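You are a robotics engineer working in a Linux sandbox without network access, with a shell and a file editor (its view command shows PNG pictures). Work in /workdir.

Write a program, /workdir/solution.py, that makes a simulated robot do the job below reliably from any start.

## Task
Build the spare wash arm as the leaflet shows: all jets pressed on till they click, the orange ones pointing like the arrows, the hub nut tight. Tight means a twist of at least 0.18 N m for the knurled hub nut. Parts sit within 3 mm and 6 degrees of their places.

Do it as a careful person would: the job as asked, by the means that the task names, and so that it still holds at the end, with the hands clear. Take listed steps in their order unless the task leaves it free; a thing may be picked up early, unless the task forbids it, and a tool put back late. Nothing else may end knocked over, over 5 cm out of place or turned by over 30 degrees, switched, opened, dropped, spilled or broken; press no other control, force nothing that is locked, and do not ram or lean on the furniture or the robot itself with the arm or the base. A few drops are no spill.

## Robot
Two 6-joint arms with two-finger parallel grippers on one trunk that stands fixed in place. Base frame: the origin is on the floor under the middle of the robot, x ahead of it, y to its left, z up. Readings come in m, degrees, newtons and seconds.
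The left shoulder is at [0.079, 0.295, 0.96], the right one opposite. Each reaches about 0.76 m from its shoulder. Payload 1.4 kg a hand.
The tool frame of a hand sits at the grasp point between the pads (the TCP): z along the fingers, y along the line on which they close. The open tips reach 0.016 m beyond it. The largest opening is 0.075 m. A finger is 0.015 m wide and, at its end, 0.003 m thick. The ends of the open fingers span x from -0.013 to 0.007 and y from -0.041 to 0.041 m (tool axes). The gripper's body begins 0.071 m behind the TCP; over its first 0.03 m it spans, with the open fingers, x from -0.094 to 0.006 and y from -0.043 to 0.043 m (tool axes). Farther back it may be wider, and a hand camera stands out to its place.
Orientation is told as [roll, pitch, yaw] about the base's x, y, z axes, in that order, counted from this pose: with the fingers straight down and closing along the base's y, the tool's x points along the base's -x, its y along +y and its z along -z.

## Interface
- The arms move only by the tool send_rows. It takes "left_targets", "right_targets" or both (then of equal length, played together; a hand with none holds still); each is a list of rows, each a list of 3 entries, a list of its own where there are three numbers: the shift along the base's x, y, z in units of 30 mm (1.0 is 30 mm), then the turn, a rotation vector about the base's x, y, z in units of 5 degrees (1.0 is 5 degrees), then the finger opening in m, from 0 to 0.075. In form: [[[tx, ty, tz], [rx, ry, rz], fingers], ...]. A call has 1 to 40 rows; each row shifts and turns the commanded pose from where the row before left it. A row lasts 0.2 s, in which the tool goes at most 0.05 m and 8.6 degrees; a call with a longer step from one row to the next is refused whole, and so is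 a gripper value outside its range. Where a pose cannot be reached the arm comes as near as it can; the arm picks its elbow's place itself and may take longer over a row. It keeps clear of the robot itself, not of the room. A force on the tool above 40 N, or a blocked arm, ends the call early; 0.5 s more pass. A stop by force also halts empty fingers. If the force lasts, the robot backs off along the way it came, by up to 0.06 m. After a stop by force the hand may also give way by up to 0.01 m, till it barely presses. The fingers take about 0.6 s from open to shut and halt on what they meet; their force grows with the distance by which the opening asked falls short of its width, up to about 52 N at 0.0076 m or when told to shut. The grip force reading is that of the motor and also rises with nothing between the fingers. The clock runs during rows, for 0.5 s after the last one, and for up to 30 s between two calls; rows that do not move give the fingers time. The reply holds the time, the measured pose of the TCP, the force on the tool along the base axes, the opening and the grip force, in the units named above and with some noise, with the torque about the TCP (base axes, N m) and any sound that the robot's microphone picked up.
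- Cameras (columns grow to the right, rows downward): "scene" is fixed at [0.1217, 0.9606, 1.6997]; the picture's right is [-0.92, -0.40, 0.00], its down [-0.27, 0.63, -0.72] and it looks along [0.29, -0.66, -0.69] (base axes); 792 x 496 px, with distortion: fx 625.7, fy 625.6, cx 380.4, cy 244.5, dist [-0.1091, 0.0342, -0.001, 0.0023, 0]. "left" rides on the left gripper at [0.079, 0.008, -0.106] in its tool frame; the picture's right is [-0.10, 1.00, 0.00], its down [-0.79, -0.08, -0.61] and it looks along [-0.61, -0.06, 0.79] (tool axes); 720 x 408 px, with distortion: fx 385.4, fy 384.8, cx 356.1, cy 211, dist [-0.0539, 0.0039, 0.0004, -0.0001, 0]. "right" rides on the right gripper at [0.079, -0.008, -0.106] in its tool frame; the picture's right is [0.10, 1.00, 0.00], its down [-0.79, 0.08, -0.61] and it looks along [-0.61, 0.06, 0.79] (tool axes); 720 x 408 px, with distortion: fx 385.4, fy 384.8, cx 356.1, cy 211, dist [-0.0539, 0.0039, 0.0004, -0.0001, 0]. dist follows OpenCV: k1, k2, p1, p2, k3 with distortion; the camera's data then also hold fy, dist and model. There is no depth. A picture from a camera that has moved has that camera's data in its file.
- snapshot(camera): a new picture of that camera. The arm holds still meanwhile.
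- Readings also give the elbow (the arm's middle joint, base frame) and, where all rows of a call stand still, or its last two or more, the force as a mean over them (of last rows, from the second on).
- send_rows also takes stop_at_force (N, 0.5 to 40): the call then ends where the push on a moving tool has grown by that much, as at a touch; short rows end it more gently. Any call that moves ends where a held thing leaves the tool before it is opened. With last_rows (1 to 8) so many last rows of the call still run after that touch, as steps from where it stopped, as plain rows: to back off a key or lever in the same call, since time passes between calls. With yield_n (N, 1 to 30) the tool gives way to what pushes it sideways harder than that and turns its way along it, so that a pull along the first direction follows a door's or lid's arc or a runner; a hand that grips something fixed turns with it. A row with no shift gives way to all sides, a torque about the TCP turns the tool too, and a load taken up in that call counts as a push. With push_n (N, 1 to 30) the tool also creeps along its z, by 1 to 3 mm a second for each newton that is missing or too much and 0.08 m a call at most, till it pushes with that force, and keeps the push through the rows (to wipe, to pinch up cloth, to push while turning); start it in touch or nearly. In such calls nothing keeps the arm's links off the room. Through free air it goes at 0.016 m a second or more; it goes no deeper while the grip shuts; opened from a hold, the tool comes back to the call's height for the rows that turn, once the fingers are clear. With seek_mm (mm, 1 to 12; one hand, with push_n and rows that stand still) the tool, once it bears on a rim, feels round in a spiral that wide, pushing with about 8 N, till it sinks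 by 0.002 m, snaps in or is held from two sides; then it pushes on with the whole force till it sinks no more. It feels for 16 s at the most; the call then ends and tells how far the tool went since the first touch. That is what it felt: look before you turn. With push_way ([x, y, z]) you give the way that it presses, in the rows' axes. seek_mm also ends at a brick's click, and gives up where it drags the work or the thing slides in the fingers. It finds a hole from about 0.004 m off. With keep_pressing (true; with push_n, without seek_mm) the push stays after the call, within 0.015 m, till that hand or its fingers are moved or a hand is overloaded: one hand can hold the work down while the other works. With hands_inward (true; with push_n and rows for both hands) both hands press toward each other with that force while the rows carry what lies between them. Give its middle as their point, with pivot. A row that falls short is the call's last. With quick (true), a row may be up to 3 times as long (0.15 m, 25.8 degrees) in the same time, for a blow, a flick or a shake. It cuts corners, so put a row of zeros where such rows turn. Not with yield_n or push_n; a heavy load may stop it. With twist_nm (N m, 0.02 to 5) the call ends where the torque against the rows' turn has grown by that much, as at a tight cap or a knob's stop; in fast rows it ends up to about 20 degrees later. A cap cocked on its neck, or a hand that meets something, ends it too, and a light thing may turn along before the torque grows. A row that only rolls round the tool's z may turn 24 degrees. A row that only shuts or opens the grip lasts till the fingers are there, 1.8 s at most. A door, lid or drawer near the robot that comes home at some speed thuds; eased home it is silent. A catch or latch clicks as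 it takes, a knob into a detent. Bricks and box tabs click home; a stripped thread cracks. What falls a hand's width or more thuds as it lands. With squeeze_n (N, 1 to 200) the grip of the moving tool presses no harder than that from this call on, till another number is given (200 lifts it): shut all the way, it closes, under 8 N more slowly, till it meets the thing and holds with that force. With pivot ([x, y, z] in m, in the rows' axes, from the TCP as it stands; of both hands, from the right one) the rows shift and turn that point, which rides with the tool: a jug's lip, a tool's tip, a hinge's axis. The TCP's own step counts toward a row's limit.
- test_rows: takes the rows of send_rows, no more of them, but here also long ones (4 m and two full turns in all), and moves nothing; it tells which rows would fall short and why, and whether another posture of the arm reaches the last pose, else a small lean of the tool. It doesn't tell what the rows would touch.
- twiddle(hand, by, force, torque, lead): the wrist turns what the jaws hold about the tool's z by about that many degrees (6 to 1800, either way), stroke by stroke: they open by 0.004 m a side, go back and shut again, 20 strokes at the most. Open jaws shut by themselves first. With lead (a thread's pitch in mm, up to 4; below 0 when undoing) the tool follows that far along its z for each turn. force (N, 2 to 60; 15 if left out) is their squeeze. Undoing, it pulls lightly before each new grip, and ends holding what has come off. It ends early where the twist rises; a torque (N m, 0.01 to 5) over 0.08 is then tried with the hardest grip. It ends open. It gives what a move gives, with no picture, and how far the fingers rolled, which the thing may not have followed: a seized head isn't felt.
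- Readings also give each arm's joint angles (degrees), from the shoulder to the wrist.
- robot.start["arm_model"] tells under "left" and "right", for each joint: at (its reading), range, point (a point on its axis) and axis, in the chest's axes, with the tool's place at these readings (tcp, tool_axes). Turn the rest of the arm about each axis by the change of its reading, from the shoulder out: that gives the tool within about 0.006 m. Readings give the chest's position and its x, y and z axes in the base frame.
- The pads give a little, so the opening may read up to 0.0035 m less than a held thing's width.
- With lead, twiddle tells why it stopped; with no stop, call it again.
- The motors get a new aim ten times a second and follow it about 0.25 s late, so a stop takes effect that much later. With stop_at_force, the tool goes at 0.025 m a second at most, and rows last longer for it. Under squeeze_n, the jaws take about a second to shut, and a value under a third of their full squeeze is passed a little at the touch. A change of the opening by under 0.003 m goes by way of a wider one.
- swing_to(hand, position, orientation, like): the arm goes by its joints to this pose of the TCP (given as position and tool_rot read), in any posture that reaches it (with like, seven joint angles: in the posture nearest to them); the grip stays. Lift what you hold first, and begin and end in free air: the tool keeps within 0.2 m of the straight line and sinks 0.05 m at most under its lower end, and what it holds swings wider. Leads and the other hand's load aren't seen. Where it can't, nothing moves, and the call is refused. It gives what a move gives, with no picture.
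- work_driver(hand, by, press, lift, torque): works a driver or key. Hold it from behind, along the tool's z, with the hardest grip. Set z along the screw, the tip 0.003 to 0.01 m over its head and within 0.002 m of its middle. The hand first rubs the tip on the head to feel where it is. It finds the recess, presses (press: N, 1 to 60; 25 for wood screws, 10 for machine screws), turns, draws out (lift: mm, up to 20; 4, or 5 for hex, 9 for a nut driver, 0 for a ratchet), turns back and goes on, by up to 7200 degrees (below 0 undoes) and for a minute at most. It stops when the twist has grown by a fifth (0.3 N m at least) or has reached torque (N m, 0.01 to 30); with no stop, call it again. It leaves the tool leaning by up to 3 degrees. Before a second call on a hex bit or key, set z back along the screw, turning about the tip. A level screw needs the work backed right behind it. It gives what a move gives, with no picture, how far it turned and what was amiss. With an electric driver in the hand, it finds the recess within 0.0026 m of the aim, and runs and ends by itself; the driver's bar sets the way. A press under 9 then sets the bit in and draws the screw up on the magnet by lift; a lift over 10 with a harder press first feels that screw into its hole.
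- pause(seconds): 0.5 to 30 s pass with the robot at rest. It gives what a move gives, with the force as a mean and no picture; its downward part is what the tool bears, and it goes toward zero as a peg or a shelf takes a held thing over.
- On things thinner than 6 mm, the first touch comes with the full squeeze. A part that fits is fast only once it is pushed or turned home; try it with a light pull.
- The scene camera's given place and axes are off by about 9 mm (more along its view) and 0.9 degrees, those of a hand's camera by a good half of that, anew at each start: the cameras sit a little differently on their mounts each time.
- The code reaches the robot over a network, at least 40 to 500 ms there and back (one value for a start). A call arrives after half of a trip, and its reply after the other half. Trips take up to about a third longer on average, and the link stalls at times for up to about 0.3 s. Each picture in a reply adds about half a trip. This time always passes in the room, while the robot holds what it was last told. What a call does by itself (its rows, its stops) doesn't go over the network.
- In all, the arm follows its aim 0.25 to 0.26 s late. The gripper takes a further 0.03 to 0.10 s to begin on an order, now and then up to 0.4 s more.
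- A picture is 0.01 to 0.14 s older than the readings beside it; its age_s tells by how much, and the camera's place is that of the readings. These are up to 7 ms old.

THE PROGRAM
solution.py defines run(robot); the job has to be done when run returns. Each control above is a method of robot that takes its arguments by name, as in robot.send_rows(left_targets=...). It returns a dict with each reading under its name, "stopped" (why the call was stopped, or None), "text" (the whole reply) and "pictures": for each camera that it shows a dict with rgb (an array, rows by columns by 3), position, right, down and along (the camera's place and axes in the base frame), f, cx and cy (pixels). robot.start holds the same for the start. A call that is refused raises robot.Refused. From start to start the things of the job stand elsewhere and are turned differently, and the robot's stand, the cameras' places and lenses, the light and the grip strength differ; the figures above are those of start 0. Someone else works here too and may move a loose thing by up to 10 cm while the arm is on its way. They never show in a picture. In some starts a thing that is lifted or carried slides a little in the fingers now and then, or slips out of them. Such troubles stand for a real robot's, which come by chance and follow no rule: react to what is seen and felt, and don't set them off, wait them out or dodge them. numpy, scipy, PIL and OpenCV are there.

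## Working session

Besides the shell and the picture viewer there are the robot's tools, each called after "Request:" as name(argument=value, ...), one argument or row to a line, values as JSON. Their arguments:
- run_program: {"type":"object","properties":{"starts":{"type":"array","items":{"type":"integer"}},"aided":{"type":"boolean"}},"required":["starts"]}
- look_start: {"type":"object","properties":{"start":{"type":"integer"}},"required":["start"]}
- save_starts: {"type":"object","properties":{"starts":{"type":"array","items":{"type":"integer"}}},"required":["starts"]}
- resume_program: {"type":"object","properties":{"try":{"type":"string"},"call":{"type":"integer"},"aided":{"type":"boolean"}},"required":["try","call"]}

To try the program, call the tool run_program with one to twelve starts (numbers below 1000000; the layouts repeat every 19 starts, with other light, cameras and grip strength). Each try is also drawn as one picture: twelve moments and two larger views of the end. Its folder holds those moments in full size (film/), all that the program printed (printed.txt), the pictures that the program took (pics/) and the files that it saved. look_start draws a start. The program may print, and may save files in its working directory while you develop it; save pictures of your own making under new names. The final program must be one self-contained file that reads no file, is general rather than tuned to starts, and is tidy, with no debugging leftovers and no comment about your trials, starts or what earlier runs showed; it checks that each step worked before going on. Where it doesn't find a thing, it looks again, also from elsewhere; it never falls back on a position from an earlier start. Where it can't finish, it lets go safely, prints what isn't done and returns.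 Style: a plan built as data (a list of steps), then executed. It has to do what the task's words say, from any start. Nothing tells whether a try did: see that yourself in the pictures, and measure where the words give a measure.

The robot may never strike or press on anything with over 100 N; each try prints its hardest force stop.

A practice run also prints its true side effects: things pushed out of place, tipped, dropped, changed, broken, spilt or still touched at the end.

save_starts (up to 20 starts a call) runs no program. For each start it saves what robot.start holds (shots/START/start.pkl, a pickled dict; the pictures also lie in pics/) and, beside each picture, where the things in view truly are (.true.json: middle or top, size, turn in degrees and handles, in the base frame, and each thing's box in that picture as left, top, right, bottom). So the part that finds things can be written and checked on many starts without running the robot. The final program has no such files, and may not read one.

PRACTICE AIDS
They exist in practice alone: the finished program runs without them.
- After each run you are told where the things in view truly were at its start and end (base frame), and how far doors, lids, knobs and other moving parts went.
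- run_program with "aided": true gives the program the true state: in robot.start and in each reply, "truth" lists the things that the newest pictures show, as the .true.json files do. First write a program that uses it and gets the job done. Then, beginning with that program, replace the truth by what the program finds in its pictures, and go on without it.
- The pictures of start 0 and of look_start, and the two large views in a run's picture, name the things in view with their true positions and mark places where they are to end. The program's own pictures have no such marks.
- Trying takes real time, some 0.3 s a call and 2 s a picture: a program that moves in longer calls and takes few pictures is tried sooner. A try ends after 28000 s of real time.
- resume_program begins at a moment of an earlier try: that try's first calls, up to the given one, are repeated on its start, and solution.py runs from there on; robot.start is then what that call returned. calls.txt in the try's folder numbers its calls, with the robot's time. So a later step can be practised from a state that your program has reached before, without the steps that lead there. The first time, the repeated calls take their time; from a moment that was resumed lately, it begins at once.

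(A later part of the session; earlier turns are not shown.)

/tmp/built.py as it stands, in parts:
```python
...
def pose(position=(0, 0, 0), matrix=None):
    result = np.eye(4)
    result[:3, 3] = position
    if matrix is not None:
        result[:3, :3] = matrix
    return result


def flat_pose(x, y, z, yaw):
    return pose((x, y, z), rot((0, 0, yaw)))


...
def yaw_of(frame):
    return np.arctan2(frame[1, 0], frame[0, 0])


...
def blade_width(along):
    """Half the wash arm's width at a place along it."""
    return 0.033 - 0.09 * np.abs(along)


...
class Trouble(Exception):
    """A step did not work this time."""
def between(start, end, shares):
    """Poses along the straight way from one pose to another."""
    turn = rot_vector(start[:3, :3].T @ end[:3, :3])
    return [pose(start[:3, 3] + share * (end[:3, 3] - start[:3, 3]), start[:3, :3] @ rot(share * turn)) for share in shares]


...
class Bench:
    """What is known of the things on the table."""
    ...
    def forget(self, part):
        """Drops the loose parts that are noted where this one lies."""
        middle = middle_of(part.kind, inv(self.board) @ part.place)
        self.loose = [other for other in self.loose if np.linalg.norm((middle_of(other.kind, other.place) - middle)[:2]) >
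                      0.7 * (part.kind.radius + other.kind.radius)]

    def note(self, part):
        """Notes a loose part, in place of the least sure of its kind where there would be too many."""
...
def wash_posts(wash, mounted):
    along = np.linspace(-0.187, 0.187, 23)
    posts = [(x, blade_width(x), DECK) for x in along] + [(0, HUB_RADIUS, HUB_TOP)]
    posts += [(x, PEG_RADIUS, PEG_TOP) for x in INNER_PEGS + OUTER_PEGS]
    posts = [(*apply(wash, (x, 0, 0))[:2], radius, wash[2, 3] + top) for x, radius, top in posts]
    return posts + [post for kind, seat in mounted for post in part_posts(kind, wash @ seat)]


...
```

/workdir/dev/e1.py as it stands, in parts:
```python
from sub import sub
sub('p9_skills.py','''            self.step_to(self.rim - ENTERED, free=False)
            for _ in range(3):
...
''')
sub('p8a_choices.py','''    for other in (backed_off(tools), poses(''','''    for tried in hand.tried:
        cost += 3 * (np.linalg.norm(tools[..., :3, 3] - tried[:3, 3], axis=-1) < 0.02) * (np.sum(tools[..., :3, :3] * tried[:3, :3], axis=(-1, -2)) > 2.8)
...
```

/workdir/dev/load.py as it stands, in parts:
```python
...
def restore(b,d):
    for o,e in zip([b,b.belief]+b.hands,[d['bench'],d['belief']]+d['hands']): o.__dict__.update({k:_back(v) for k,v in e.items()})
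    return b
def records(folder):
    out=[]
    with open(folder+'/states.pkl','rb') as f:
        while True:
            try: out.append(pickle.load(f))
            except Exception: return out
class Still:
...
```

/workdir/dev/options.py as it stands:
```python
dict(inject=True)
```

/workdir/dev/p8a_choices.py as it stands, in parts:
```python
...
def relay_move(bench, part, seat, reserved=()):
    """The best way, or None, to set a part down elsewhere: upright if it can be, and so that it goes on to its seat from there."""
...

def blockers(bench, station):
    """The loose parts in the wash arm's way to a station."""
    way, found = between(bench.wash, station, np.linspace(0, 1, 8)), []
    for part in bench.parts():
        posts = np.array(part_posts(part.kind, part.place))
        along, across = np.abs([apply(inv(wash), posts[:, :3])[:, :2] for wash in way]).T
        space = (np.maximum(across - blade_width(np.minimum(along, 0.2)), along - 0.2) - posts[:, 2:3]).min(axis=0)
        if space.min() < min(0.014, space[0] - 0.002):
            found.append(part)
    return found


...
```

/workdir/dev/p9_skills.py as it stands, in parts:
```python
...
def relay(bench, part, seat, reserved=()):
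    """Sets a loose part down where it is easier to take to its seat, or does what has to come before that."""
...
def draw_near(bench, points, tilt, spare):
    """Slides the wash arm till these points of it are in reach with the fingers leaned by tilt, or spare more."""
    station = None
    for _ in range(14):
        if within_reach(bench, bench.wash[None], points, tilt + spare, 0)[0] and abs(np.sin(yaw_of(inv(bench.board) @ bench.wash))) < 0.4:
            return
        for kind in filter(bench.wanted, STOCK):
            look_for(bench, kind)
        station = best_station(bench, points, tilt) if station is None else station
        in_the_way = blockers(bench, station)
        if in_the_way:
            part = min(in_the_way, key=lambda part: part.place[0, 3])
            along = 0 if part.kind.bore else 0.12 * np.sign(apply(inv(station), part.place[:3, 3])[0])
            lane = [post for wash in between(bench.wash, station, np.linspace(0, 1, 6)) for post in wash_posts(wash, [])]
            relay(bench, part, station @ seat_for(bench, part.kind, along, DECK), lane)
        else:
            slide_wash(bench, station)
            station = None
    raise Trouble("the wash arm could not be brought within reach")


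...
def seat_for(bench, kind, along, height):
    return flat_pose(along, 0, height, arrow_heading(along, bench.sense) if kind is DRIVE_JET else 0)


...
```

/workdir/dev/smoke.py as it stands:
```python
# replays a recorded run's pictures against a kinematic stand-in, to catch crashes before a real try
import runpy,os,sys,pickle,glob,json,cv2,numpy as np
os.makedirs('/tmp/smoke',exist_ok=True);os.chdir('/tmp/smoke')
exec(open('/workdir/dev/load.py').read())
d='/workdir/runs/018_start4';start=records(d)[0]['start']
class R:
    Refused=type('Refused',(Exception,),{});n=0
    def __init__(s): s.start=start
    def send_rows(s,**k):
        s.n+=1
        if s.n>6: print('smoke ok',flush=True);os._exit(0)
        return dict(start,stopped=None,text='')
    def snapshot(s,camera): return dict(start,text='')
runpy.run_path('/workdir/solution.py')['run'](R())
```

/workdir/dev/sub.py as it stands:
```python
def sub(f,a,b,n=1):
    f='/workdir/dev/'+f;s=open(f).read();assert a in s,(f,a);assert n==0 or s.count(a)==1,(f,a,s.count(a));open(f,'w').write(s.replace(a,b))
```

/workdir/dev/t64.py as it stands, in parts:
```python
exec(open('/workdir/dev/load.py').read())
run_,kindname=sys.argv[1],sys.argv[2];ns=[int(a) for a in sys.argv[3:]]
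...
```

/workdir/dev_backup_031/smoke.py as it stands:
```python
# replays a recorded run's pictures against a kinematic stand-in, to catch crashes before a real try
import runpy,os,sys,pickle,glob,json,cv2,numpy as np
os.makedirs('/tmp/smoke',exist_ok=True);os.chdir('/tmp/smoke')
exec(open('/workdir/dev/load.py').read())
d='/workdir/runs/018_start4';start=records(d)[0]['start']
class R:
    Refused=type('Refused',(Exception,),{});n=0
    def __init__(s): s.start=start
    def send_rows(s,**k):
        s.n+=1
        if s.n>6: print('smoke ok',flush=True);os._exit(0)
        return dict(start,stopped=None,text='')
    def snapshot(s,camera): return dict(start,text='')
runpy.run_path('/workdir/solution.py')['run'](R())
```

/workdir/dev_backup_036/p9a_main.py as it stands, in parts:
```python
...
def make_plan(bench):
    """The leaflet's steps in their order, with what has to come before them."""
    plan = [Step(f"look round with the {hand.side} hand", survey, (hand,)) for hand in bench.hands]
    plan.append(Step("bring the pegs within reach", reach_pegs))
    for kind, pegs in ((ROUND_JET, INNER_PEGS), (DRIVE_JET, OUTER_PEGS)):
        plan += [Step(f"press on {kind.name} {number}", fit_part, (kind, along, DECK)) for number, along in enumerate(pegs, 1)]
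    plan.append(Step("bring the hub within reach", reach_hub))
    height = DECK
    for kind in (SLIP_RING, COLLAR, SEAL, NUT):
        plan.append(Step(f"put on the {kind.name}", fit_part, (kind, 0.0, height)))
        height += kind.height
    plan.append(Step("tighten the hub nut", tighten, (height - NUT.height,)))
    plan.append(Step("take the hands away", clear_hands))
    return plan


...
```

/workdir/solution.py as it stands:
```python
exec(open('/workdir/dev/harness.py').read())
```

```bash
cd /workdir/dev; python - <<'E'
from sub import sub
sub('p8a_choices.py','''def blockers(bench, station):
    """The loose parts in the wash arm's way to a station."""
    way, found = between(bench.wash, station, np.linspace(0, 1, 8)), []
''','''def slide_way(bench, station):
    return between(bench.wash, station, np.linspace(0, 1, 8))


def lane_to(bench, station):
    """Posts that cover the wash arm's way to a station, with some room to spare."""
    return np.array([post for wash in slide_way(bench, station) for post in wash_posts(wash, [])]) + (0, 0, 0.008, 0)


def blockers(bench, station):
    """The loose parts in the wash arm's way to a station."""
    way, found = slide_way(bench, station), []
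''')
sub('p8a_choices.py','''        space = (np.maximum(across - blade_width(np.minimum(along, 0.2)), along - 0.2) - posts[:, 2:3]).min(axis=0)
''','''        beside, beyond = np.maximum([across - blade_width(np.minimum(along, 0.2)), along - 0.2], 0)
        space = (np.hypot(beside, beyond) - posts[:, 2:3]).min(axis=0)
''')
sub('p9_skills.py','''            lane = [post for wash in between(bench.wash, station, np.linspace(0, 1, 6)) for post in wash_posts(wash, [])]
            relay(bench, part, station @ seat_for(bench, part.kind, along, DECK), lane)
''','''            relay(bench, part, station @ seat_for(bench, part.kind, along, DECK), lane_to(bench, station))
''')
E
cat > t66.py <<'E'
exec(open('/workdir/dev/load.py').read())
# dry replay of draw_near with ideal relays, on the states of earlier runs
from multiprocessing import Pool
def one(a):
    folder,name=a;R=records(folder);r=[r for r in R if r['what']=='step' and r['name'].startswith(name)]
    if not r: return None
    try: b=restore(Bench(Still(R[0]['start'])),r[0]['state'])
    except Exception as e: return None
    rng=np.random.default_rng(0);out=[]
    def relay_(bench,part,seat,reserved=()):
        m=relay_move(bench,part,seat,reserved)
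        if not m: raise Trouble('no move')
        out.append(f'{part.kind.name[:7]}:{m.cost:.0f}');bench.forget(part)
        bench.note(Sighting(part.kind,'flat',flat_pose(*(m.spot+np.r_[rng.normal(0,0.002,2),0]),yaw_of(pose(matrix=m.end_axes)@inv(m.tool)@part.place)),0.9))
    def slide_(bench,s): out.append('slide');bench.belief.put('wash',s[0,3],s[1,3],yaw_of(s))
    g=draw_near.__globals__;g.update(relay=relay_,slide_wash=slide_,look_for=lambda *a:None)
    try: (reach_hub if 'hub' in name else reach_pegs)(b)
    except Trouble as e: out.append('TROUBLE '+str(e))
    return folder.split('/')[-1],name[10:],out
J=[(f,n) for k in sys.argv[1:] for f in sorted(glob.glob(f'/workdir/runs/{k}*')) if os.path.exists(f+'/states.pkl') for n in('bring the pegs','bring the hub')]
with Pool(6) as P: O=[o for o in P.map(one,J,1) if o]
print(len(O),np.bincount([len(o[2]) for o in O]))
for o in O:
    names=[x.split(':')[0] for x in o[2] if 'round' not in x and 'drive' not in x]
    if len(o[2])>4 or len(set(names))<len(names) or any('TROUBLE' in x or (':' in x and int(x.split(':')[1])>15) for x in o[2]) or '244' in o[0]: print(o)
E
nproc; time python t66.py 032 033 034 038
```

```text
2
83 [20  9 34 18  2]
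('038_start244', 'pegs', ['round j:3', 'slide'])
('038_start244', 'hub', ['bearing:3', 'slide'])
real	0m52.715s
user	1m39.657s
sys	0m3.605s
```

```bash
cd /workdir; python - <<'E'
import cv2,glob,numpy as np
rows=[]
for s in (310,312):
    im=cv2.imread(f'runs/036_start{s}/film.png')[600:]
    fs=sorted(glob.glob(f'runs/036_start{s}/pics/*.png'))
    rows.append(im);rows.append(np.hstack([cv2.resize(cv2.imread(f),(640,363)) for f in (fs[-12],fs[-1])]))
cv2.imwrite('/tmp/a.png',np.vstack(rows))
E
grep -v "^        \|look_at" runs/038_start304/log.txt | sed -n '/put on the hub seal/,/hub nut/p' | head -12 | cut -c1-200
```

```text
put on the hub seal [402 calls 785s cpu 42]
  pick 402 left hub seal flat 0.76 [389.08 -15.98 746.21] h0 cost 1.4 y-40 t-0 -> y-21 t-0 False
    settle 1.9
    width 0.0357
      look 416 [  1.66   0.55  50.37   0.32  -2.93 110.3 ] true ['[1.0 -1.0 92] y8 T0']
  TROUBLE 416 the hub seal sits badly in the fingers
    inspect 428 hub seal None 36.0 []
    inspect 428 hub seal None 45.6 []
    inspect 428 hub seal None 55.2 []
    inspect 428 hub seal None 60.0 []
  pick 428 left hub seal flat 0.81 [389.15 204.39 747.29] h-0 cost 1.5 y-10 t-0 -> y-11 t-0 False
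    width 0.0351
```

View /tmp/a.png

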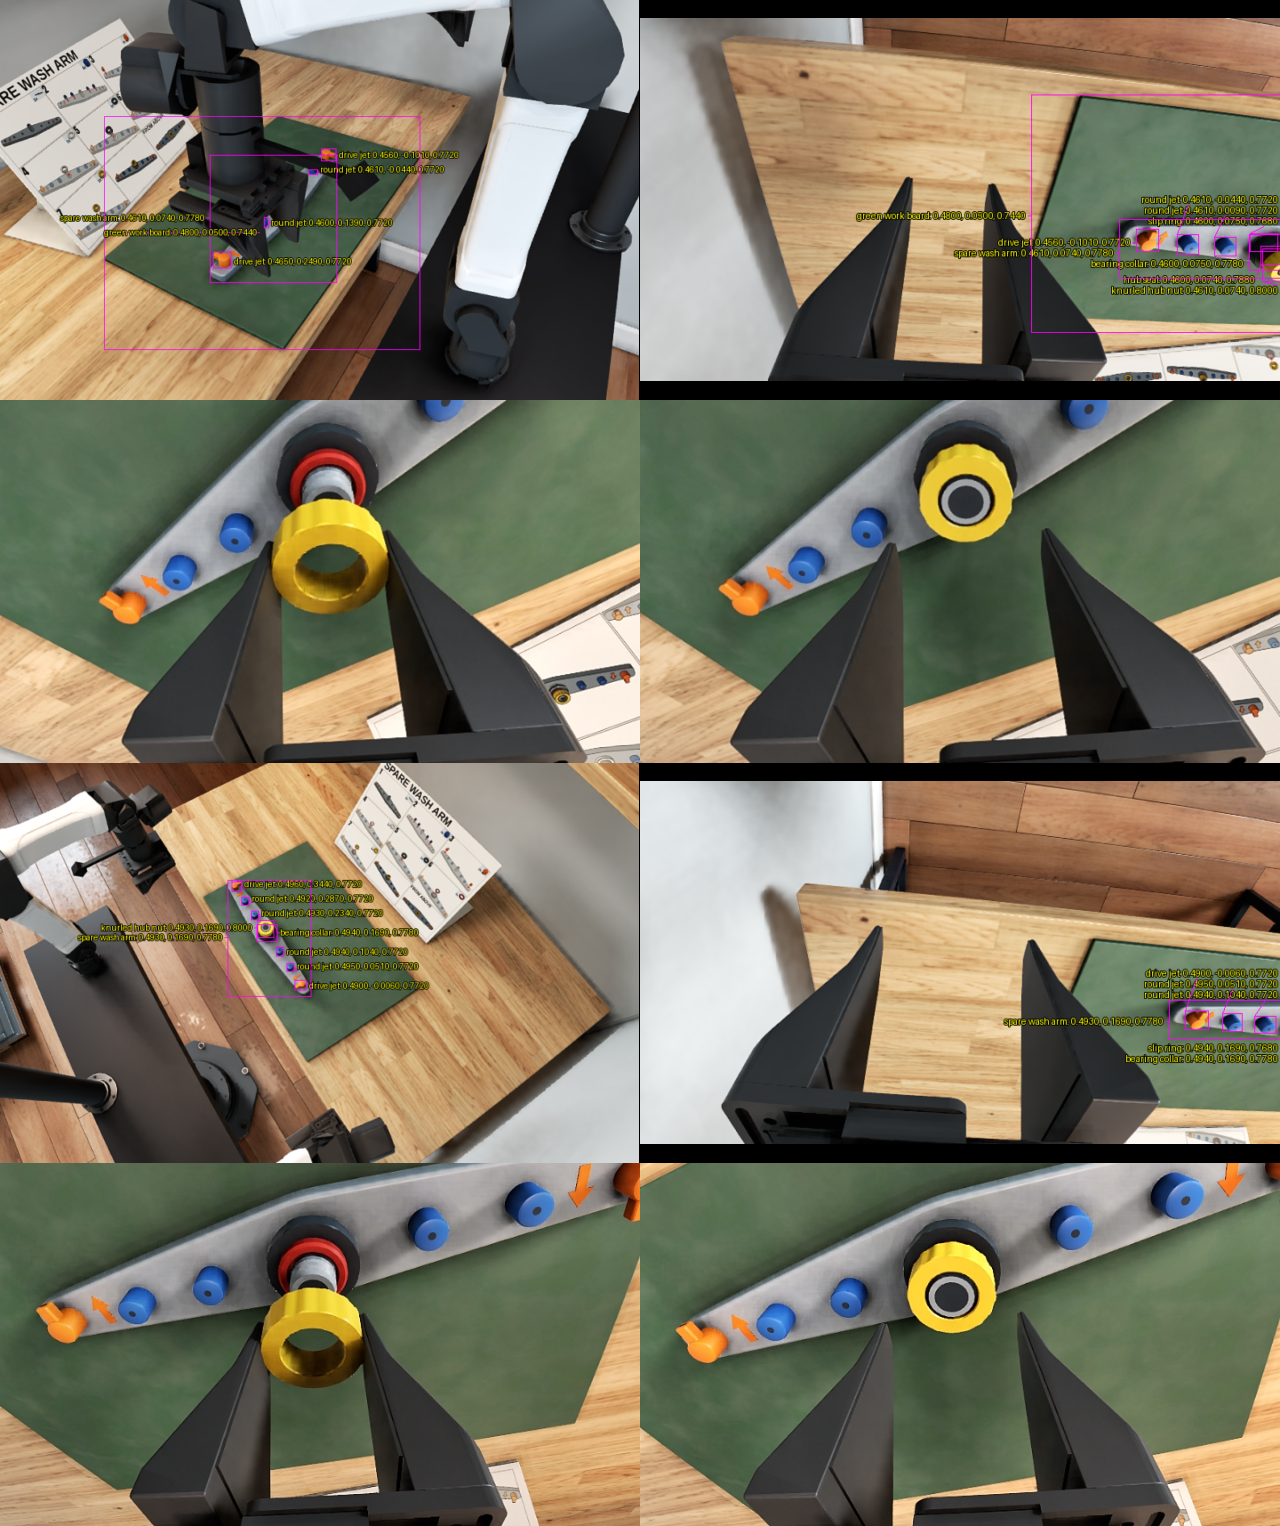

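```bash
cd /workdir; echo "{}" > dev/options.py; python dev/smoke.py | tail -1; python dev/build.py /workdir/solution.py; mkdir -p dev_backup_039 && cp dev/p*.py dev_backup_039/ && cp solution.py dev_backup_039/solution_039.py
```

```text
smoke ok
unused []
undefined ['trouble']
2298 lines; longest 154
```

Request:
run_program(
  starts=[314,315,316,317,318,319,320,321,322,323,324,325],
)

```text
start 314: the program ran to its end; ended at 932 s after 414 calls; force stops 0; side effects: none; picture: runs/039_start314/film.png
truly, at the start (base frame, m): drive jet middle [0.336, 0.095, 0.748], turned -23.0 degrees; slip ring middle [0.361, 0.17, 0.752], turned 141.0 degrees; bearing collar middle [0.372, 0.288, 0.754], turned 164.0 degrees; hub seal middle [0.399, 0.034, 0.752], turned 31.0 degrees; round jet middle [0.513, 0.293, 0.756], turned -70.0 degrees; round jet middle [0.564, 0.388, 0.748], turned -155.0 degrees; round jet middle [0.506, -0.053, 0.756], turned -179.0 degrees; round jet middle [0.398, -0.115, 0.756], turned -89.0 degrees; drive jet middle [0.385, -0.181, 0.756], turned -131.0 degrees; knurled hub nut middle [0.382, -0.237, 0.754], turned -1.0 degrees; green work board middle [0.53, 0.05, 0.744], turned -90.0 degrees; spare wash arm middle [0.565, 0.05, 0.778], turned -90.0 degrees
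truly, at the end (base frame, m): drive jet middle [0.47, 0.274, 0.772], turned 89.0 degrees; slip ring middle [0.465, 0.099, 0.768], turned 129.0 degrees; bearing collar middle [0.465, 0.099, 0.778], turned 132.0 degrees; hub seal middle [0.465, 0.099, 0.788], turned 29.0 degrees; round jet middle [0.465, 0.165, 0.772], turned -91.0 degrees; round jet middle [0.465, 0.218, 0.772], turned -177.0 degrees; round jet middle [0.465, 0.035, 0.772], turned -169.0 degrees; round jet middle [0.465, -0.018, 0.772], turned -100.0 degrees; drive jet middle [0.46, -0.075, 0.772], turned -90.0 degrees; knurled hub nut middle [0.465, 0.1, 0.8], turned -24.0 degrees; spare wash arm middle [0.465, 0.1, 0.778], turned -90.0 degrees
look round with the left hand
look round with the right hand
bring the pegs within reach
press on round jet 1
press on round jet 2
press on round jet 3
press on round jet 4
press on drive jet 1
press on drive jet 2
bring the hub within reach
put on the slip ring
put on the bearing collar
put on the hub seal
put on the hub nut
tighten the hub nut
The hub nut holds 0.45 N m.
take the hands away
The wash arm is built.

start 315: the program ran to its end; ended at 1065 s after 555 calls; force stops 0; side effects: none; picture: runs/039_start315/film.png
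truly, at the start (base frame, m): drive jet middle [0.479, 0.044, 0.756], turned -59.0 degrees; slip ring middle [0.639, 0.233, 0.751], turned -81.0 degrees; bearing collar middle [0.465, -0.035, 0.754], turned 16.0 degrees; hub seal middle [0.65, -0.294, 0.752], turned -148.0 degrees; round jet middle [0.463, 0.202, 0.756], turned -129.0 degrees; round jet middle [0.545, 0.195, 0.756], turned 26.0 degrees; round jet middle [0.603, 0.032, 0.756], turned -97.0 degrees; round jet middle [0.455, -0.108, 0.756], turned 120.0 degrees; drive jet middle [0.51, -0.294, 0.756], turned 145.0 degrees; knurled hub nut middle [0.582, -0.252, 0.756], turned 135.0 degrees
truly, at the end (base frame, m): drive jet middle [0.489, 0.025, 0.772], turned 88.0 degrees; slip ring middle [0.482, -0.15, 0.768], turned 174.0 degrees; bearing collar middle [0.481, -0.15, 0.778], turned 15.0 degrees; hub seal middle [0.481, -0.15, 0.788], turned -131.0 degrees; round jet middle [0.483, -0.032, 0.772], turned -149.0 degrees; round jet middle [0.482, -0.085, 0.772], turned 9.0 degrees; round jet middle [0.48, -0.215, 0.772], turned -118.0 degrees; round jet middle [0.48, -0.268, 0.772], turned 110.0 degrees; drive jet middle [0.474, -0.325, 0.772], turned -90.0 degrees; knurled hub nut middle [0.481, -0.15, 0.8], turned 124.0 degrees; spare wash arm middle [0.481, -0.15, 0.778], turned -91.0 degrees
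look round with the left hand
look round with the right hand
bring the pegs within reach
press on round jet 1
press on round jet 2
press on round jet 3
  the round jet did not click
press on round jet 4
press on drive jet 1
press on drive jet 2
bring the hub within reach
put on the slip ring
put on the bearing collar
put on the hub seal
put on the hub nut
tighten the hub nut
The hub nut holds 0.45 N m.
take the hands away
The wash arm is built.

start 316: the program ran to its end; ended at 928 s after 428 calls; force stops 0; side effects: none; picture: runs/039_start316/film.png
truly, at the start (base frame, m): drive jet middle [0.469, 0.274, 0.756], turned -180.0 degrees; slip ring middle [0.488, 0.094, 0.752], turned -81.0 degrees; bearing collar middle [0.361, -0.226, 0.754], turned -178.0 degrees; hub seal middle [0.43, -0.335, 0.744], turned -78.0 degrees; round jet middle [0.359, -0.028, 0.756], turned -89.0 degrees; round jet middle [0.432, 0.255, 0.756], turned -4.0 degrees; round jet middle [0.528, -0.265, 0.756], turned -101.0 degrees; round jet middle [0.469, -0.099, 0.756], turned 162.0 degrees; drive jet middle [0.552, -0.309, 0.748], turned 96.0 degrees; knurled hub nut middle [0.489, -0.017, 0.756], turned 93.0 degrees; green work board middle [0.53, 0.0, 0.744], turned -90.0 degrees; spare wash arm middle [0.565, 0.0, 0.778], turned -90.0 degrees
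truly, at the end (base frame, m): drive jet middle [0.479, 0.237, 0.772], turned 88.0 degrees; slip ring middle [0.468, 0.062, 0.768], turned -103.0 degrees; bearing collar middle [0.468, 0.062, 0.778], turned -151.0 degrees; hub seal middle [0.468, 0.061, 0.788], turned -40.0 degrees; round jet middle [0.47, 0.127, 0.772], turned -63.0 degrees; round jet middle [0.472, 0.18, 0.772], turned -13.0 degrees; round jet middle [0.464, -0.056, 0.772], turned -88.0 degrees; round jet middle [0.466, -0.003, 0.772], turned 149.0 degrees; drive jet middle [0.456, -0.113, 0.772], turned -92.0 degrees; knurled hub nut middle [0.468, 0.062, 0.8], turned 82.0 degrees; spare wash arm middle [0.468, 0.062, 0.778], turned -92.0 degrees
look round with the left hand
look round with the right hand
bring the pegs within reach
press on round jet 1
press on round jet 2
press on round jet 3
press on round jet 4
press on drive jet 1
press on drive jet 2
bring the hub within reach
put on the slip ring
put on the bearing collar
put on the hub seal
put on the hub nut
tighten the hub nut
The hub nut holds 0.45 N m.
take the hands away
The wash arm is built.

start 317: the program ran to its end; ended at 873 s after 459 calls; force stops 0; side effects: none; picture: runs/039_start317/film.png
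truly, at the start (base frame, m): drive jet middle [0.505, 0.28, 0.756], turned -65.0 degrees; slip ring middle [0.331, 0.123, 0.752], turned -5.0 degrees; bearing collar middle [0.411, 0.135, 0.754], turned -9.0 degrees; hub seal middle [0.305, -0.027, 0.752], turned 81.0 degrees; round jet middle [0.381, 0.37, 0.748], turned 65.0 degrees; round jet middle [0.324, 0.071, 0.756], turned -19.0 degrees; round jet middle [0.528, -0.243, 0.748], turned -59.0 degrees; round jet middle [0.431, -0.05, 0.756], turned 112.0 degrees; drive jet middle [0.388, 0.015, 0.756], turned 137.0 degrees; knurled hub nut middle [0.307, -0.229, 0.754], turned -14.0 degrees; green work board middle [0.48, 0.05, 0.744], turned -90.0 degrees; spare wash arm middle [0.515, 0.05, 0.778], turned -90.0 degrees
truly, at the end (base frame, m): drive jet middle [0.49, 0.294, 0.772], turned 89.0 degrees; slip ring middle [0.483, 0.119, 0.768], turned 3.0 degrees; bearing collar middle [0.484, 0.119, 0.778], turned -13.0 degrees; hub seal middle [0.484, 0.119, 0.788], turned 135.0 degrees; round jet middle [0.484, 0.237, 0.772], turned 44.0 degrees; round jet middle [0.484, 0.184, 0.772], turned 30.0 degrees; round jet middle [0.483, 0.001, 0.772], turned -118.0 degrees; round jet middle [0.483, 0.054, 0.772], turned 122.0 degrees; drive jet middle [0.477, -0.056, 0.772], turned -91.0 degrees; knurled hub nut middle [0.483, 0.119, 0.8], turned 32.0 degrees; spare wash arm middle [0.483, 0.119, 0.778], turned -90.0 degrees; green work board middle [0.48, 0.05, 0.744], turned -90.0 degrees
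look round with the left hand
look round with the right hand
bring the pegs within reach
press on round jet 1
press on round jet 2
press on round jet 3
press on round jet 4
press on drive jet 1
press on drive jet 2
bring the hub within reach
put on the slip ring
put on the bearing collar
put on the hub seal
  the hub seal sits badly in the fingers
put on the hub nut
tighten the hub nut
The hub nut holds 0.46 N m.
take the hands away
The wash arm is built.

start 318: the program ran to its end; ended at 827 s after 456 calls; force stops 0; side effects: none; picture: runs/039_start318/film.png
truly, at the start (base frame, m): drive jet middle [0.437, 0.244, 0.756], turned 56.0 degrees; slip ring middle [0.526, 0.185, 0.752], turned -14.0 degrees; bearing collar middle [0.509, 0.385, 0.746], turned 1.0 degrees; hub seal middle [0.421, 0.02, 0.752], turned 71.0 degrees; round jet middle [0.439, 0.167, 0.756], turned 1.0 degrees; round jet middle [0.416, 0.348, 0.749], turned -1.0 degrees; round jet middle [0.635, -0.2, 0.756], turned -161.0 degrees; round jet middle [0.591, -0.209, 0.756], turned -147.0 degrees; drive jet middle [0.51, -0.163, 0.756], turned 81.0 degrees; knurled hub nut middle [0.556, -0.287, 0.748], turned -78.0 degrees; green work board middle [0.58, 0.05, 0.744], turned -90.0 degrees; spare wash arm middle [0.615, 0.05, 0.778], turned -90.0 degrees
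truly, at the end (base frame, m): drive jet middle [0.458, 0.255, 0.772], turned 88.0 degrees; slip ring middle [0.451, 0.08, 0.768], turned -46.0 degrees; bearing collar middle [0.451, 0.08, 0.778], turned -43.0 degrees; hub seal middle [0.451, 0.08, 0.788], turned 76.0 degrees; round jet middle [0.452, 0.145, 0.772], turned 0.0 degrees; round jet middle [0.453, 0.198, 0.772], turned -43.0 degrees; round jet middle [0.45, 0.015, 0.772], turned -144.0 degrees; round jet middle [0.45, -0.038, 0.772], turned -139.0 degrees; drive jet middle [0.444, -0.095, 0.772], turned -90.0 degrees; knurled hub nut middle [0.451, 0.08, 0.8], turned -51.0 degrees; spare wash arm middle [0.451, 0.08, 0.778], turned -91.0 degrees
look round with the left hand
look round with the right hand
bring the pegs within reach
press on round jet 1
press on round jet 2
press on round jet 3
press on round jet 4
press on drive jet 1
press on drive jet 2
bring the hub within reach
put on the slip ring
put on the bearing collar
put on the hub seal
put on the hub nut
tighten the hub nut
The hub nut holds 0.45 N m.
take the hands away
The wash arm is built.

start 319: the program ran to its end; ended at 785 s after 418 calls; force stops 0; side effects: none; picture: runs/039_start319/film.png
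truly, at the start (base frame, m): drive jet middle [0.501, 0.241, 0.756], turned 151.0 degrees; slip ring middle [0.334, 0.037, 0.752], turned -163.0 degrees; bearing collar middle [0.421, -0.102, 0.754], turned -49.0 degrees; hub seal middle [0.34, -0.052, 0.752], turned -114.0 degrees; round jet middle [0.434, -0.015, 0.756], turned 166.0 degrees; round jet middle [0.302, 0.265, 0.756], turned 33.0 degrees; round jet middle [0.388, -0.262, 0.756], turned 119.0 degrees; round jet middle [0.433, -0.303, 0.749], turned 178.0 degrees; drive jet middle [0.479, -0.358, 0.748], turned 167.0 degrees; knurled hub nut middle [0.319, -0.124, 0.756], turned 104.0 degrees; green work board middle [0.48, 0.0, 0.744], turned -90.0 degrees; spare wash arm middle [0.515, 0.0, 0.778], turned -90.0 degrees
truly, at the end (base frame, m): drive jet middle [0.489, 0.275, 0.772], turned 89.0 degrees; slip ring middle [0.482, 0.1, 0.768], turned -134.0 degrees; bearing collar middle [0.482, 0.1, 0.778], turned -72.0 degrees; hub seal middle [0.483, 0.1, 0.788], turned -98.0 degrees; round jet middle [0.483, 0.166, 0.772], turned 173.0 degrees; round jet middle [0.483, 0.219, 0.772], turned 54.0 degrees; round jet middle [0.482, 0.036, 0.772], turned 136.0 degrees; round jet middle [0.481, -0.017, 0.772], turned -76.0 degrees; drive jet middle [0.475, -0.074, 0.772], turned -90.0 degrees; knurled hub nut middle [0.482, 0.101, 0.8], turned 122.0 degrees; spare wash arm middle [0.482, 0.101, 0.778], turned -91.0 degrees
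look round with the left hand
look round with the right hand
bring the pegs within reach
press on round jet 1
press on round jet 2
press on round jet 3
press on round jet 4
press on drive jet 1
  the drive jet does not lie as noted
press on drive jet 2
bring the hub within reach
put on the slip ring
put on the bearing collar
put on the hub seal
put on the hub nut
tighten the hub nut
The hub nut holds 0.51 N m.
take the hands away
The wash arm is built.

start 320: the program ran to its end; ended at 1000 s after 526 calls; force stops 0; side effects: none; picture: runs/039_start320/film.png
truly, at the start (base frame, m): drive jet middle [0.636, 0.241, 0.756], turned -133.0 degrees; slip ring middle [0.541, 0.352, 0.744], turned 159.0 degrees; bearing collar middle [0.473, 0.069, 0.754], turned -9.0 degrees; hub seal middle [0.511, 0.184, 0.752], turned 127.0 degrees; round jet middle [0.476, 0.132, 0.756], turned 84.0 degrees; round jet middle [0.59, 0.297, 0.748], turned -60.0 degrees; round jet middle [0.555, 0.057, 0.756], turned -148.0 degrees; round jet middle [0.457, 0.005, 0.756], turned -52.0 degrees; drive jet middle [0.466, -0.194, 0.756], turned 86.0 degrees; knurled hub nut middle [0.589, -0.286, 0.754], turned 165.0 degrees; green work board middle [0.63, 0.0, 0.744], turned -90.0 degrees
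truly, at the end (base frame, m): drive jet middle [0.491, 0.286, 0.772], turned 88.0 degrees; slip ring middle [0.486, 0.111, 0.768], turned 128.0 degrees; bearing collar middle [0.486, 0.111, 0.778], turned -8.0 degrees; hub seal middle [0.486, 0.111, 0.788], turned 113.0 degrees; round jet middle [0.486, 0.046, 0.772], turned 54.0 degrees; round jet middle [0.486, 0.229, 0.772], turned -51.0 degrees; round jet middle [0.486, 0.176, 0.772], turned -136.0 degrees; round jet middle [0.486, -0.007, 0.772], turned -71.0 degrees; drive jet middle [0.481, -0.064, 0.772], turned -89.0 degrees; knurled hub nut middle [0.486, 0.111, 0.8], turned -105.0 degrees; spare wash arm middle [0.486, 0.111, 0.778], turned -90.0 degrees
look round with the left hand
look round with the right hand
bring the pegs within reach
press on round jet 1
press on round jet 2
press on round jet 3
press on round jet 4
press on drive jet 1
press on drive jet 2
bring the hub within reach
put on the slip ring
put on the bearing collar
put on the hub seal
put on the hub nut
tighten the hub nut
The hub nut holds 0.51 N m.
take the hands away
The wash arm is built.

start 321: the program ran to its end; ended at 894 s after 476 calls; force stops 0; side effects: none; picture: runs/039_start321/film.png
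truly, at the start (base frame, m): drive jet middle [0.408, 0.35, 0.756], turned -178.0 degrees; slip ring middle [0.551, 0.428, 0.744], turned 114.0 degrees; bearing collar middle [0.408, 0.065, 0.754], turned -16.0 degrees; hub seal middle [0.447, 0.179, 0.752], turned 155.0 degrees; round jet middle [0.451, 0.349, 0.756], turned 110.0 degrees; round jet middle [0.553, -0.007, 0.756], turned -172.0 degrees; round jet middle [0.413, 0.125, 0.756], turned 133.0 degrees; round jet middle [0.446, -0.172, 0.756], turned -39.0 degrees; drive jet middle [0.571, -0.139, 0.756], turned -163.0 degrees; knurled hub nut middle [0.489, -0.057, 0.756], turned 31.0 degrees; green work board middle [0.58, 0.1, 0.744], turned -90.0 degrees; spare wash arm middle [0.615, 0.1, 0.778], turned -90.0 degrees
truly, at the end (base frame, m): drive jet middle [0.486, 0.314, 0.772], turned 89.0 degrees; slip ring middle [0.482, 0.139, 0.768], turned 83.0 degrees; bearing collar middle [0.481, 0.139, 0.778], turned -19.0 degrees; hub seal middle [0.481, 0.139, 0.788], turned 171.0 degrees; round jet middle [0.481, 0.257, 0.772], turned 88.0 degrees; round jet middle [0.481, 0.074, 0.772], turned -149.0 degrees; round jet middle [0.481, 0.204, 0.772], turned 134.0 degrees; round jet middle [0.481, 0.021, 0.772], turned -29.0 degrees; drive jet middle [0.476, -0.036, 0.772], turned -89.0 degrees; knurled hub nut middle [0.481, 0.139, 0.8], turned 47.0 degrees; spare wash arm middle [0.481, 0.139, 0.778], turned -90.0 degrees
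look round with the left hand
look round with the right hand
bring the pegs within reach
press on round jet 1
press on round jet 2
press on round jet 3
press on round jet 4
press on drive jet 1
press on drive jet 2
  the drive jet slipped out of the fingers
bring the hub within reach
put on the slip ring
put on the bearing collar
put on the hub seal
put on the hub nut
tighten the hub nut
The hub nut holds 0.45 N m.
take the hands away
The wash arm is built.

start 322: the program ran to its end; ended at 1126 s after 548 calls; force stops 0; side effects: none; picture: runs/039_start322/film.png
truly, at the start (base frame, m): drive jet middle [0.509, 0.054, 0.756], turned -178.0 degrees; slip ring middle [0.356, 0.127, 0.752], turned -10.0 degrees; bearing collar middle [0.429, -0.03, 0.754], turned 135.0 degrees; hub seal middle [0.537, -0.329, 0.752], turned 151.0 degrees; round jet middle [0.449, 0.184, 0.756], turned -11.0 degrees; round jet middle [0.408, 0.152, 0.756], turned -54.0 degrees; round jet middle [0.376, -0.382, 0.748], turned -92.0 degrees; round jet middle [0.431, -0.202, 0.756], turned 54.0 degrees; drive jet middle [0.382, -0.207, 0.756], turned 147.0 degrees; knurled hub nut middle [0.363, -0.114, 0.756], turned -69.0 degrees; green work board middle [0.53, -0.05, 0.744], turned -90.0 degrees; spare wash arm middle [0.565, -0.05, 0.778], turned -90.0 degrees
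truly, at the end (base frame, m): drive jet middle [0.46, 0.074, 0.772], turned 89.0 degrees; slip ring middle [0.455, -0.101, 0.768], turned -40.0 degrees; bearing collar middle [0.455, -0.101, 0.778], turned 113.0 degrees; hub seal middle [0.455, -0.101, 0.788], turned 157.0 degrees; round jet middle [0.455, 0.017, 0.772], turned -8.0 degrees; round jet middle [0.455, -0.036, 0.772], turned -63.0 degrees; round jet middle [0.457, -0.219, 0.772], turned -58.0 degrees; round jet middle [0.456, -0.166, 0.772], turned 56.0 degrees; drive jet middle [0.452, -0.276, 0.772], turned -90.0 degrees; knurled hub nut middle [0.456, -0.101, 0.8], turned -58.0 degrees; spare wash arm middle [0.456, -0.101, 0.778], turned -90.0 degrees
look round with the left hand
look round with the right hand
bring the pegs within reach
press on round jet 1
press on round jet 2
press on round jet 3
press on round jet 4
press on drive jet 1
  the drive jet sits badly in the fingers
  the drive jet sits badly in the fingers
press on drive jet 2
bring the hub within reach
put on the slip ring
put on the bearing collar
put on the hub seal
  the hub seal stuck on the hub
put on the hub nut
tighten the hub nut
The hub nut holds 0.51 N m.
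take the hands away
The wash arm is built.

start 323: the program ran to its end; ended at 936 s after 464 calls; force stops 0; side effects: none; picture: runs/039_start323/film.png
truly, at the start (base frame, m): drive jet middle [0.38, 0.006, 0.756], turned -131.0 degrees; slip ring middle [0.548, 0.338, 0.75], turned 109.0 degrees; bearing collar middle [0.537, 0.422, 0.746], turned 105.0 degrees; hub seal middle [0.46, 0.04, 0.752], turned -99.0 degrees; round jet middle [0.494, 0.22, 0.756], turned 46.0 degrees; round jet middle [0.382, 0.287, 0.756], turned 94.0 degrees; round jet middle [0.498, -0.049, 0.756], turned 63.0 degrees; round jet middle [0.362, -0.101, 0.756], turned 6.0 degrees; drive jet middle [0.344, 0.061, 0.754], turned 113.0 degrees; knurled hub nut middle [0.37, 0.134, 0.756], turned -5.0 degrees; green work board middle [0.53, 0.05, 0.744], turned -90.0 degrees; spare wash arm middle [0.565, 0.05, 0.778], turned -90.0 degrees
truly, at the end (base frame, m): drive jet middle [0.461, 0.282, 0.772], turned 90.0 degrees; slip ring middle [0.456, 0.107, 0.768], turned 34.0 degrees; bearing collar middle [0.457, 0.107, 0.778], turned 70.0 degrees; hub seal middle [0.457, 0.107, 0.788], turned -66.0 degrees; round jet middle [0.456, 0.172, 0.772], turned 31.0 degrees; round jet middle [0.456, 0.225, 0.772], turned 83.0 degrees; round jet middle [0.457, 0.042, 0.772], turned 62.0 degrees; round jet middle [0.457, -0.011, 0.772], turned 4.0 degrees; drive jet middle [0.452, -0.068, 0.772], turned -90.0 degrees; knurled hub nut middle [0.457, 0.107, 0.8], turned -21.0 degrees; spare wash arm middle [0.457, 0.107, 0.778], turned -90.0 degrees
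look round with the left hand
look round with the right hand
bring the pegs within reach
press on round jet 1
press on round jet 2
press on round jet 3
press on round jet 4
press on drive jet 1
press on drive jet 2
bring the hub within reach
put on the slip ring
put on the bearing collar
put on the hub seal
put on the hub nut
tighten the hub nut
The hub nut holds 0.51 N m.
take the hands away
The wash arm is built.

start 324: the program ran to its end; ended at 1054 s after 476 calls; force stops 0; side effects: none; picture: runs/039_start324/film.png
truly, at the start (base frame, m): drive jet middle [0.386, 0.209, 0.756], turned -176.0 degrees; slip ring middle [0.369, 0.07, 0.752], turned 112.0 degrees; bearing collar middle [0.491, 0.108, 0.754], turned -83.0 degrees; hub seal middle [0.449, -0.325, 0.752], turned 162.0 degrees; round jet middle [0.534, 0.242, 0.749], turned -177.0 degrees; round jet middle [0.505, -0.097, 0.756], turned -102.0 degrees; round jet middle [0.564, -0.328, 0.756], turned 115.0 degrees; round jet middle [0.473, -0.162, 0.756], turned 88.0 degrees; drive jet middle [0.536, -0.385, 0.748], turned -149.0 degrees; knurled hub nut middle [0.36, -0.321, 0.756], turned 44.0 degrees; green work board middle [0.53, -0.05, 0.744], turned -90.0 degrees; spare wash arm middle [0.565, -0.05, 0.778], turned -90.0 degrees
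truly, at the end (base frame, m): drive jet middle [0.473, 0.088, 0.772], turned 90.0 degrees; slip ring middle [0.47, -0.087, 0.768], turned 91.0 degrees; bearing collar middle [0.471, -0.087, 0.778], turned -104.0 degrees; hub seal middle [0.471, -0.087, 0.788], turned 146.0 degrees; round jet middle [0.469, 0.031, 0.772], turned 86.0 degrees; round jet middle [0.47, -0.022, 0.772], turned -92.0 degrees; round jet middle [0.472, -0.205, 0.772], turned 139.0 degrees; round jet middle [0.471, -0.152, 0.772], turned 93.0 degrees; drive jet middle [0.467, -0.262, 0.772], turned -89.0 degrees; knurled hub nut middle [0.47, -0.087, 0.8], turned 51.0 degrees; spare wash arm middle [0.47, -0.087, 0.778], turned -89.0 degrees
look round with the left hand
look round with the right hand
bring the pegs within reach
press on round jet 1
  the round jet does not lie as noted
press on round jet 2
press on round jet 3
press on round jet 4
press on drive jet 1
press on drive jet 2
bring the hub within reach
put on the slip ring
put on the bearing collar
put on the hub seal
put on the hub nut
  the hub nut does not lie as noted
tighten the hub nut
The hub nut holds 0.44 N m.
take the hands away
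The wash arm is built.

start 325: the program ran to its end; ended at 1027 s after 525 calls; force stops 0; side effects: none; picture: runs/039_start325/film.png
truly, at the start (base frame, m): drive jet middle [0.413, 0.227, 0.756], turned 71.0 degrees; slip ring middle [0.467, 0.116, 0.752], turned 89.0 degrees; bearing collar middle [0.527, 0.288, 0.752], turned -36.0 degrees; hub seal middle [0.444, 0.042, 0.752], turned -93.0 degrees; round jet middle [0.461, 0.266, 0.756], turned -100.0 degrees; round jet middle [0.388, 0.031, 0.751], turned -50.0 degrees; round jet middle [0.416, -0.331, 0.748], turned -54.0 degrees; round jet middle [0.423, -0.231, 0.756], turned -164.0 degrees; drive jet middle [0.515, -0.122, 0.756], turned 122.0 degrees; knurled hub nut middle [0.526, 0.061, 0.756], turned 1.0 degrees; green work board middle [0.58, 0.0, 0.744], turned -90.0 degrees; spare wash arm middle [0.615, 0.0, 0.778], turned -90.0 degrees
truly, at the end (base frame, m): drive jet middle [0.467, 0.233, 0.772], turned 89.0 degrees; slip ring middle [0.461, 0.058, 0.768], turned 78.0 degrees; bearing collar middle [0.46, 0.058, 0.778], turned -134.0 degrees; hub seal middle [0.46, 0.057, 0.788], turned -75.0 degrees; round jet middle [0.461, 0.176, 0.772], turned -111.0 degrees; round jet middle [0.461, 0.123, 0.772], turned -100.0 degrees; round jet middle [0.458, -0.06, 0.772], turned -23.0 degrees; round jet middle [0.459, -0.007, 0.772], turned -150.0 degrees; drive jet middle [0.453, -0.117, 0.772], turned -90.0 degrees; knurled hub nut middle [0.46, 0.058, 0.8], turned -32.0 degrees; spare wash arm middle [0.46, 0.058, 0.778], turned -91.0 degrees
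look round with the left hand
look round with the right hand
bring the pegs within reach
press on round jet 1
press on round jet 2
press on round jet 3
press on round jet 4
press on drive jet 1
press on drive jet 2
bring the hub within reach
  the hub nut slipped out of the fingers
put on the slip ring
put on the bearing collar
put on the hub seal
put on the hub nut
tighten the hub nut
The hub nut holds 0.49 N m.
take the hands away
The wash arm is built.
```

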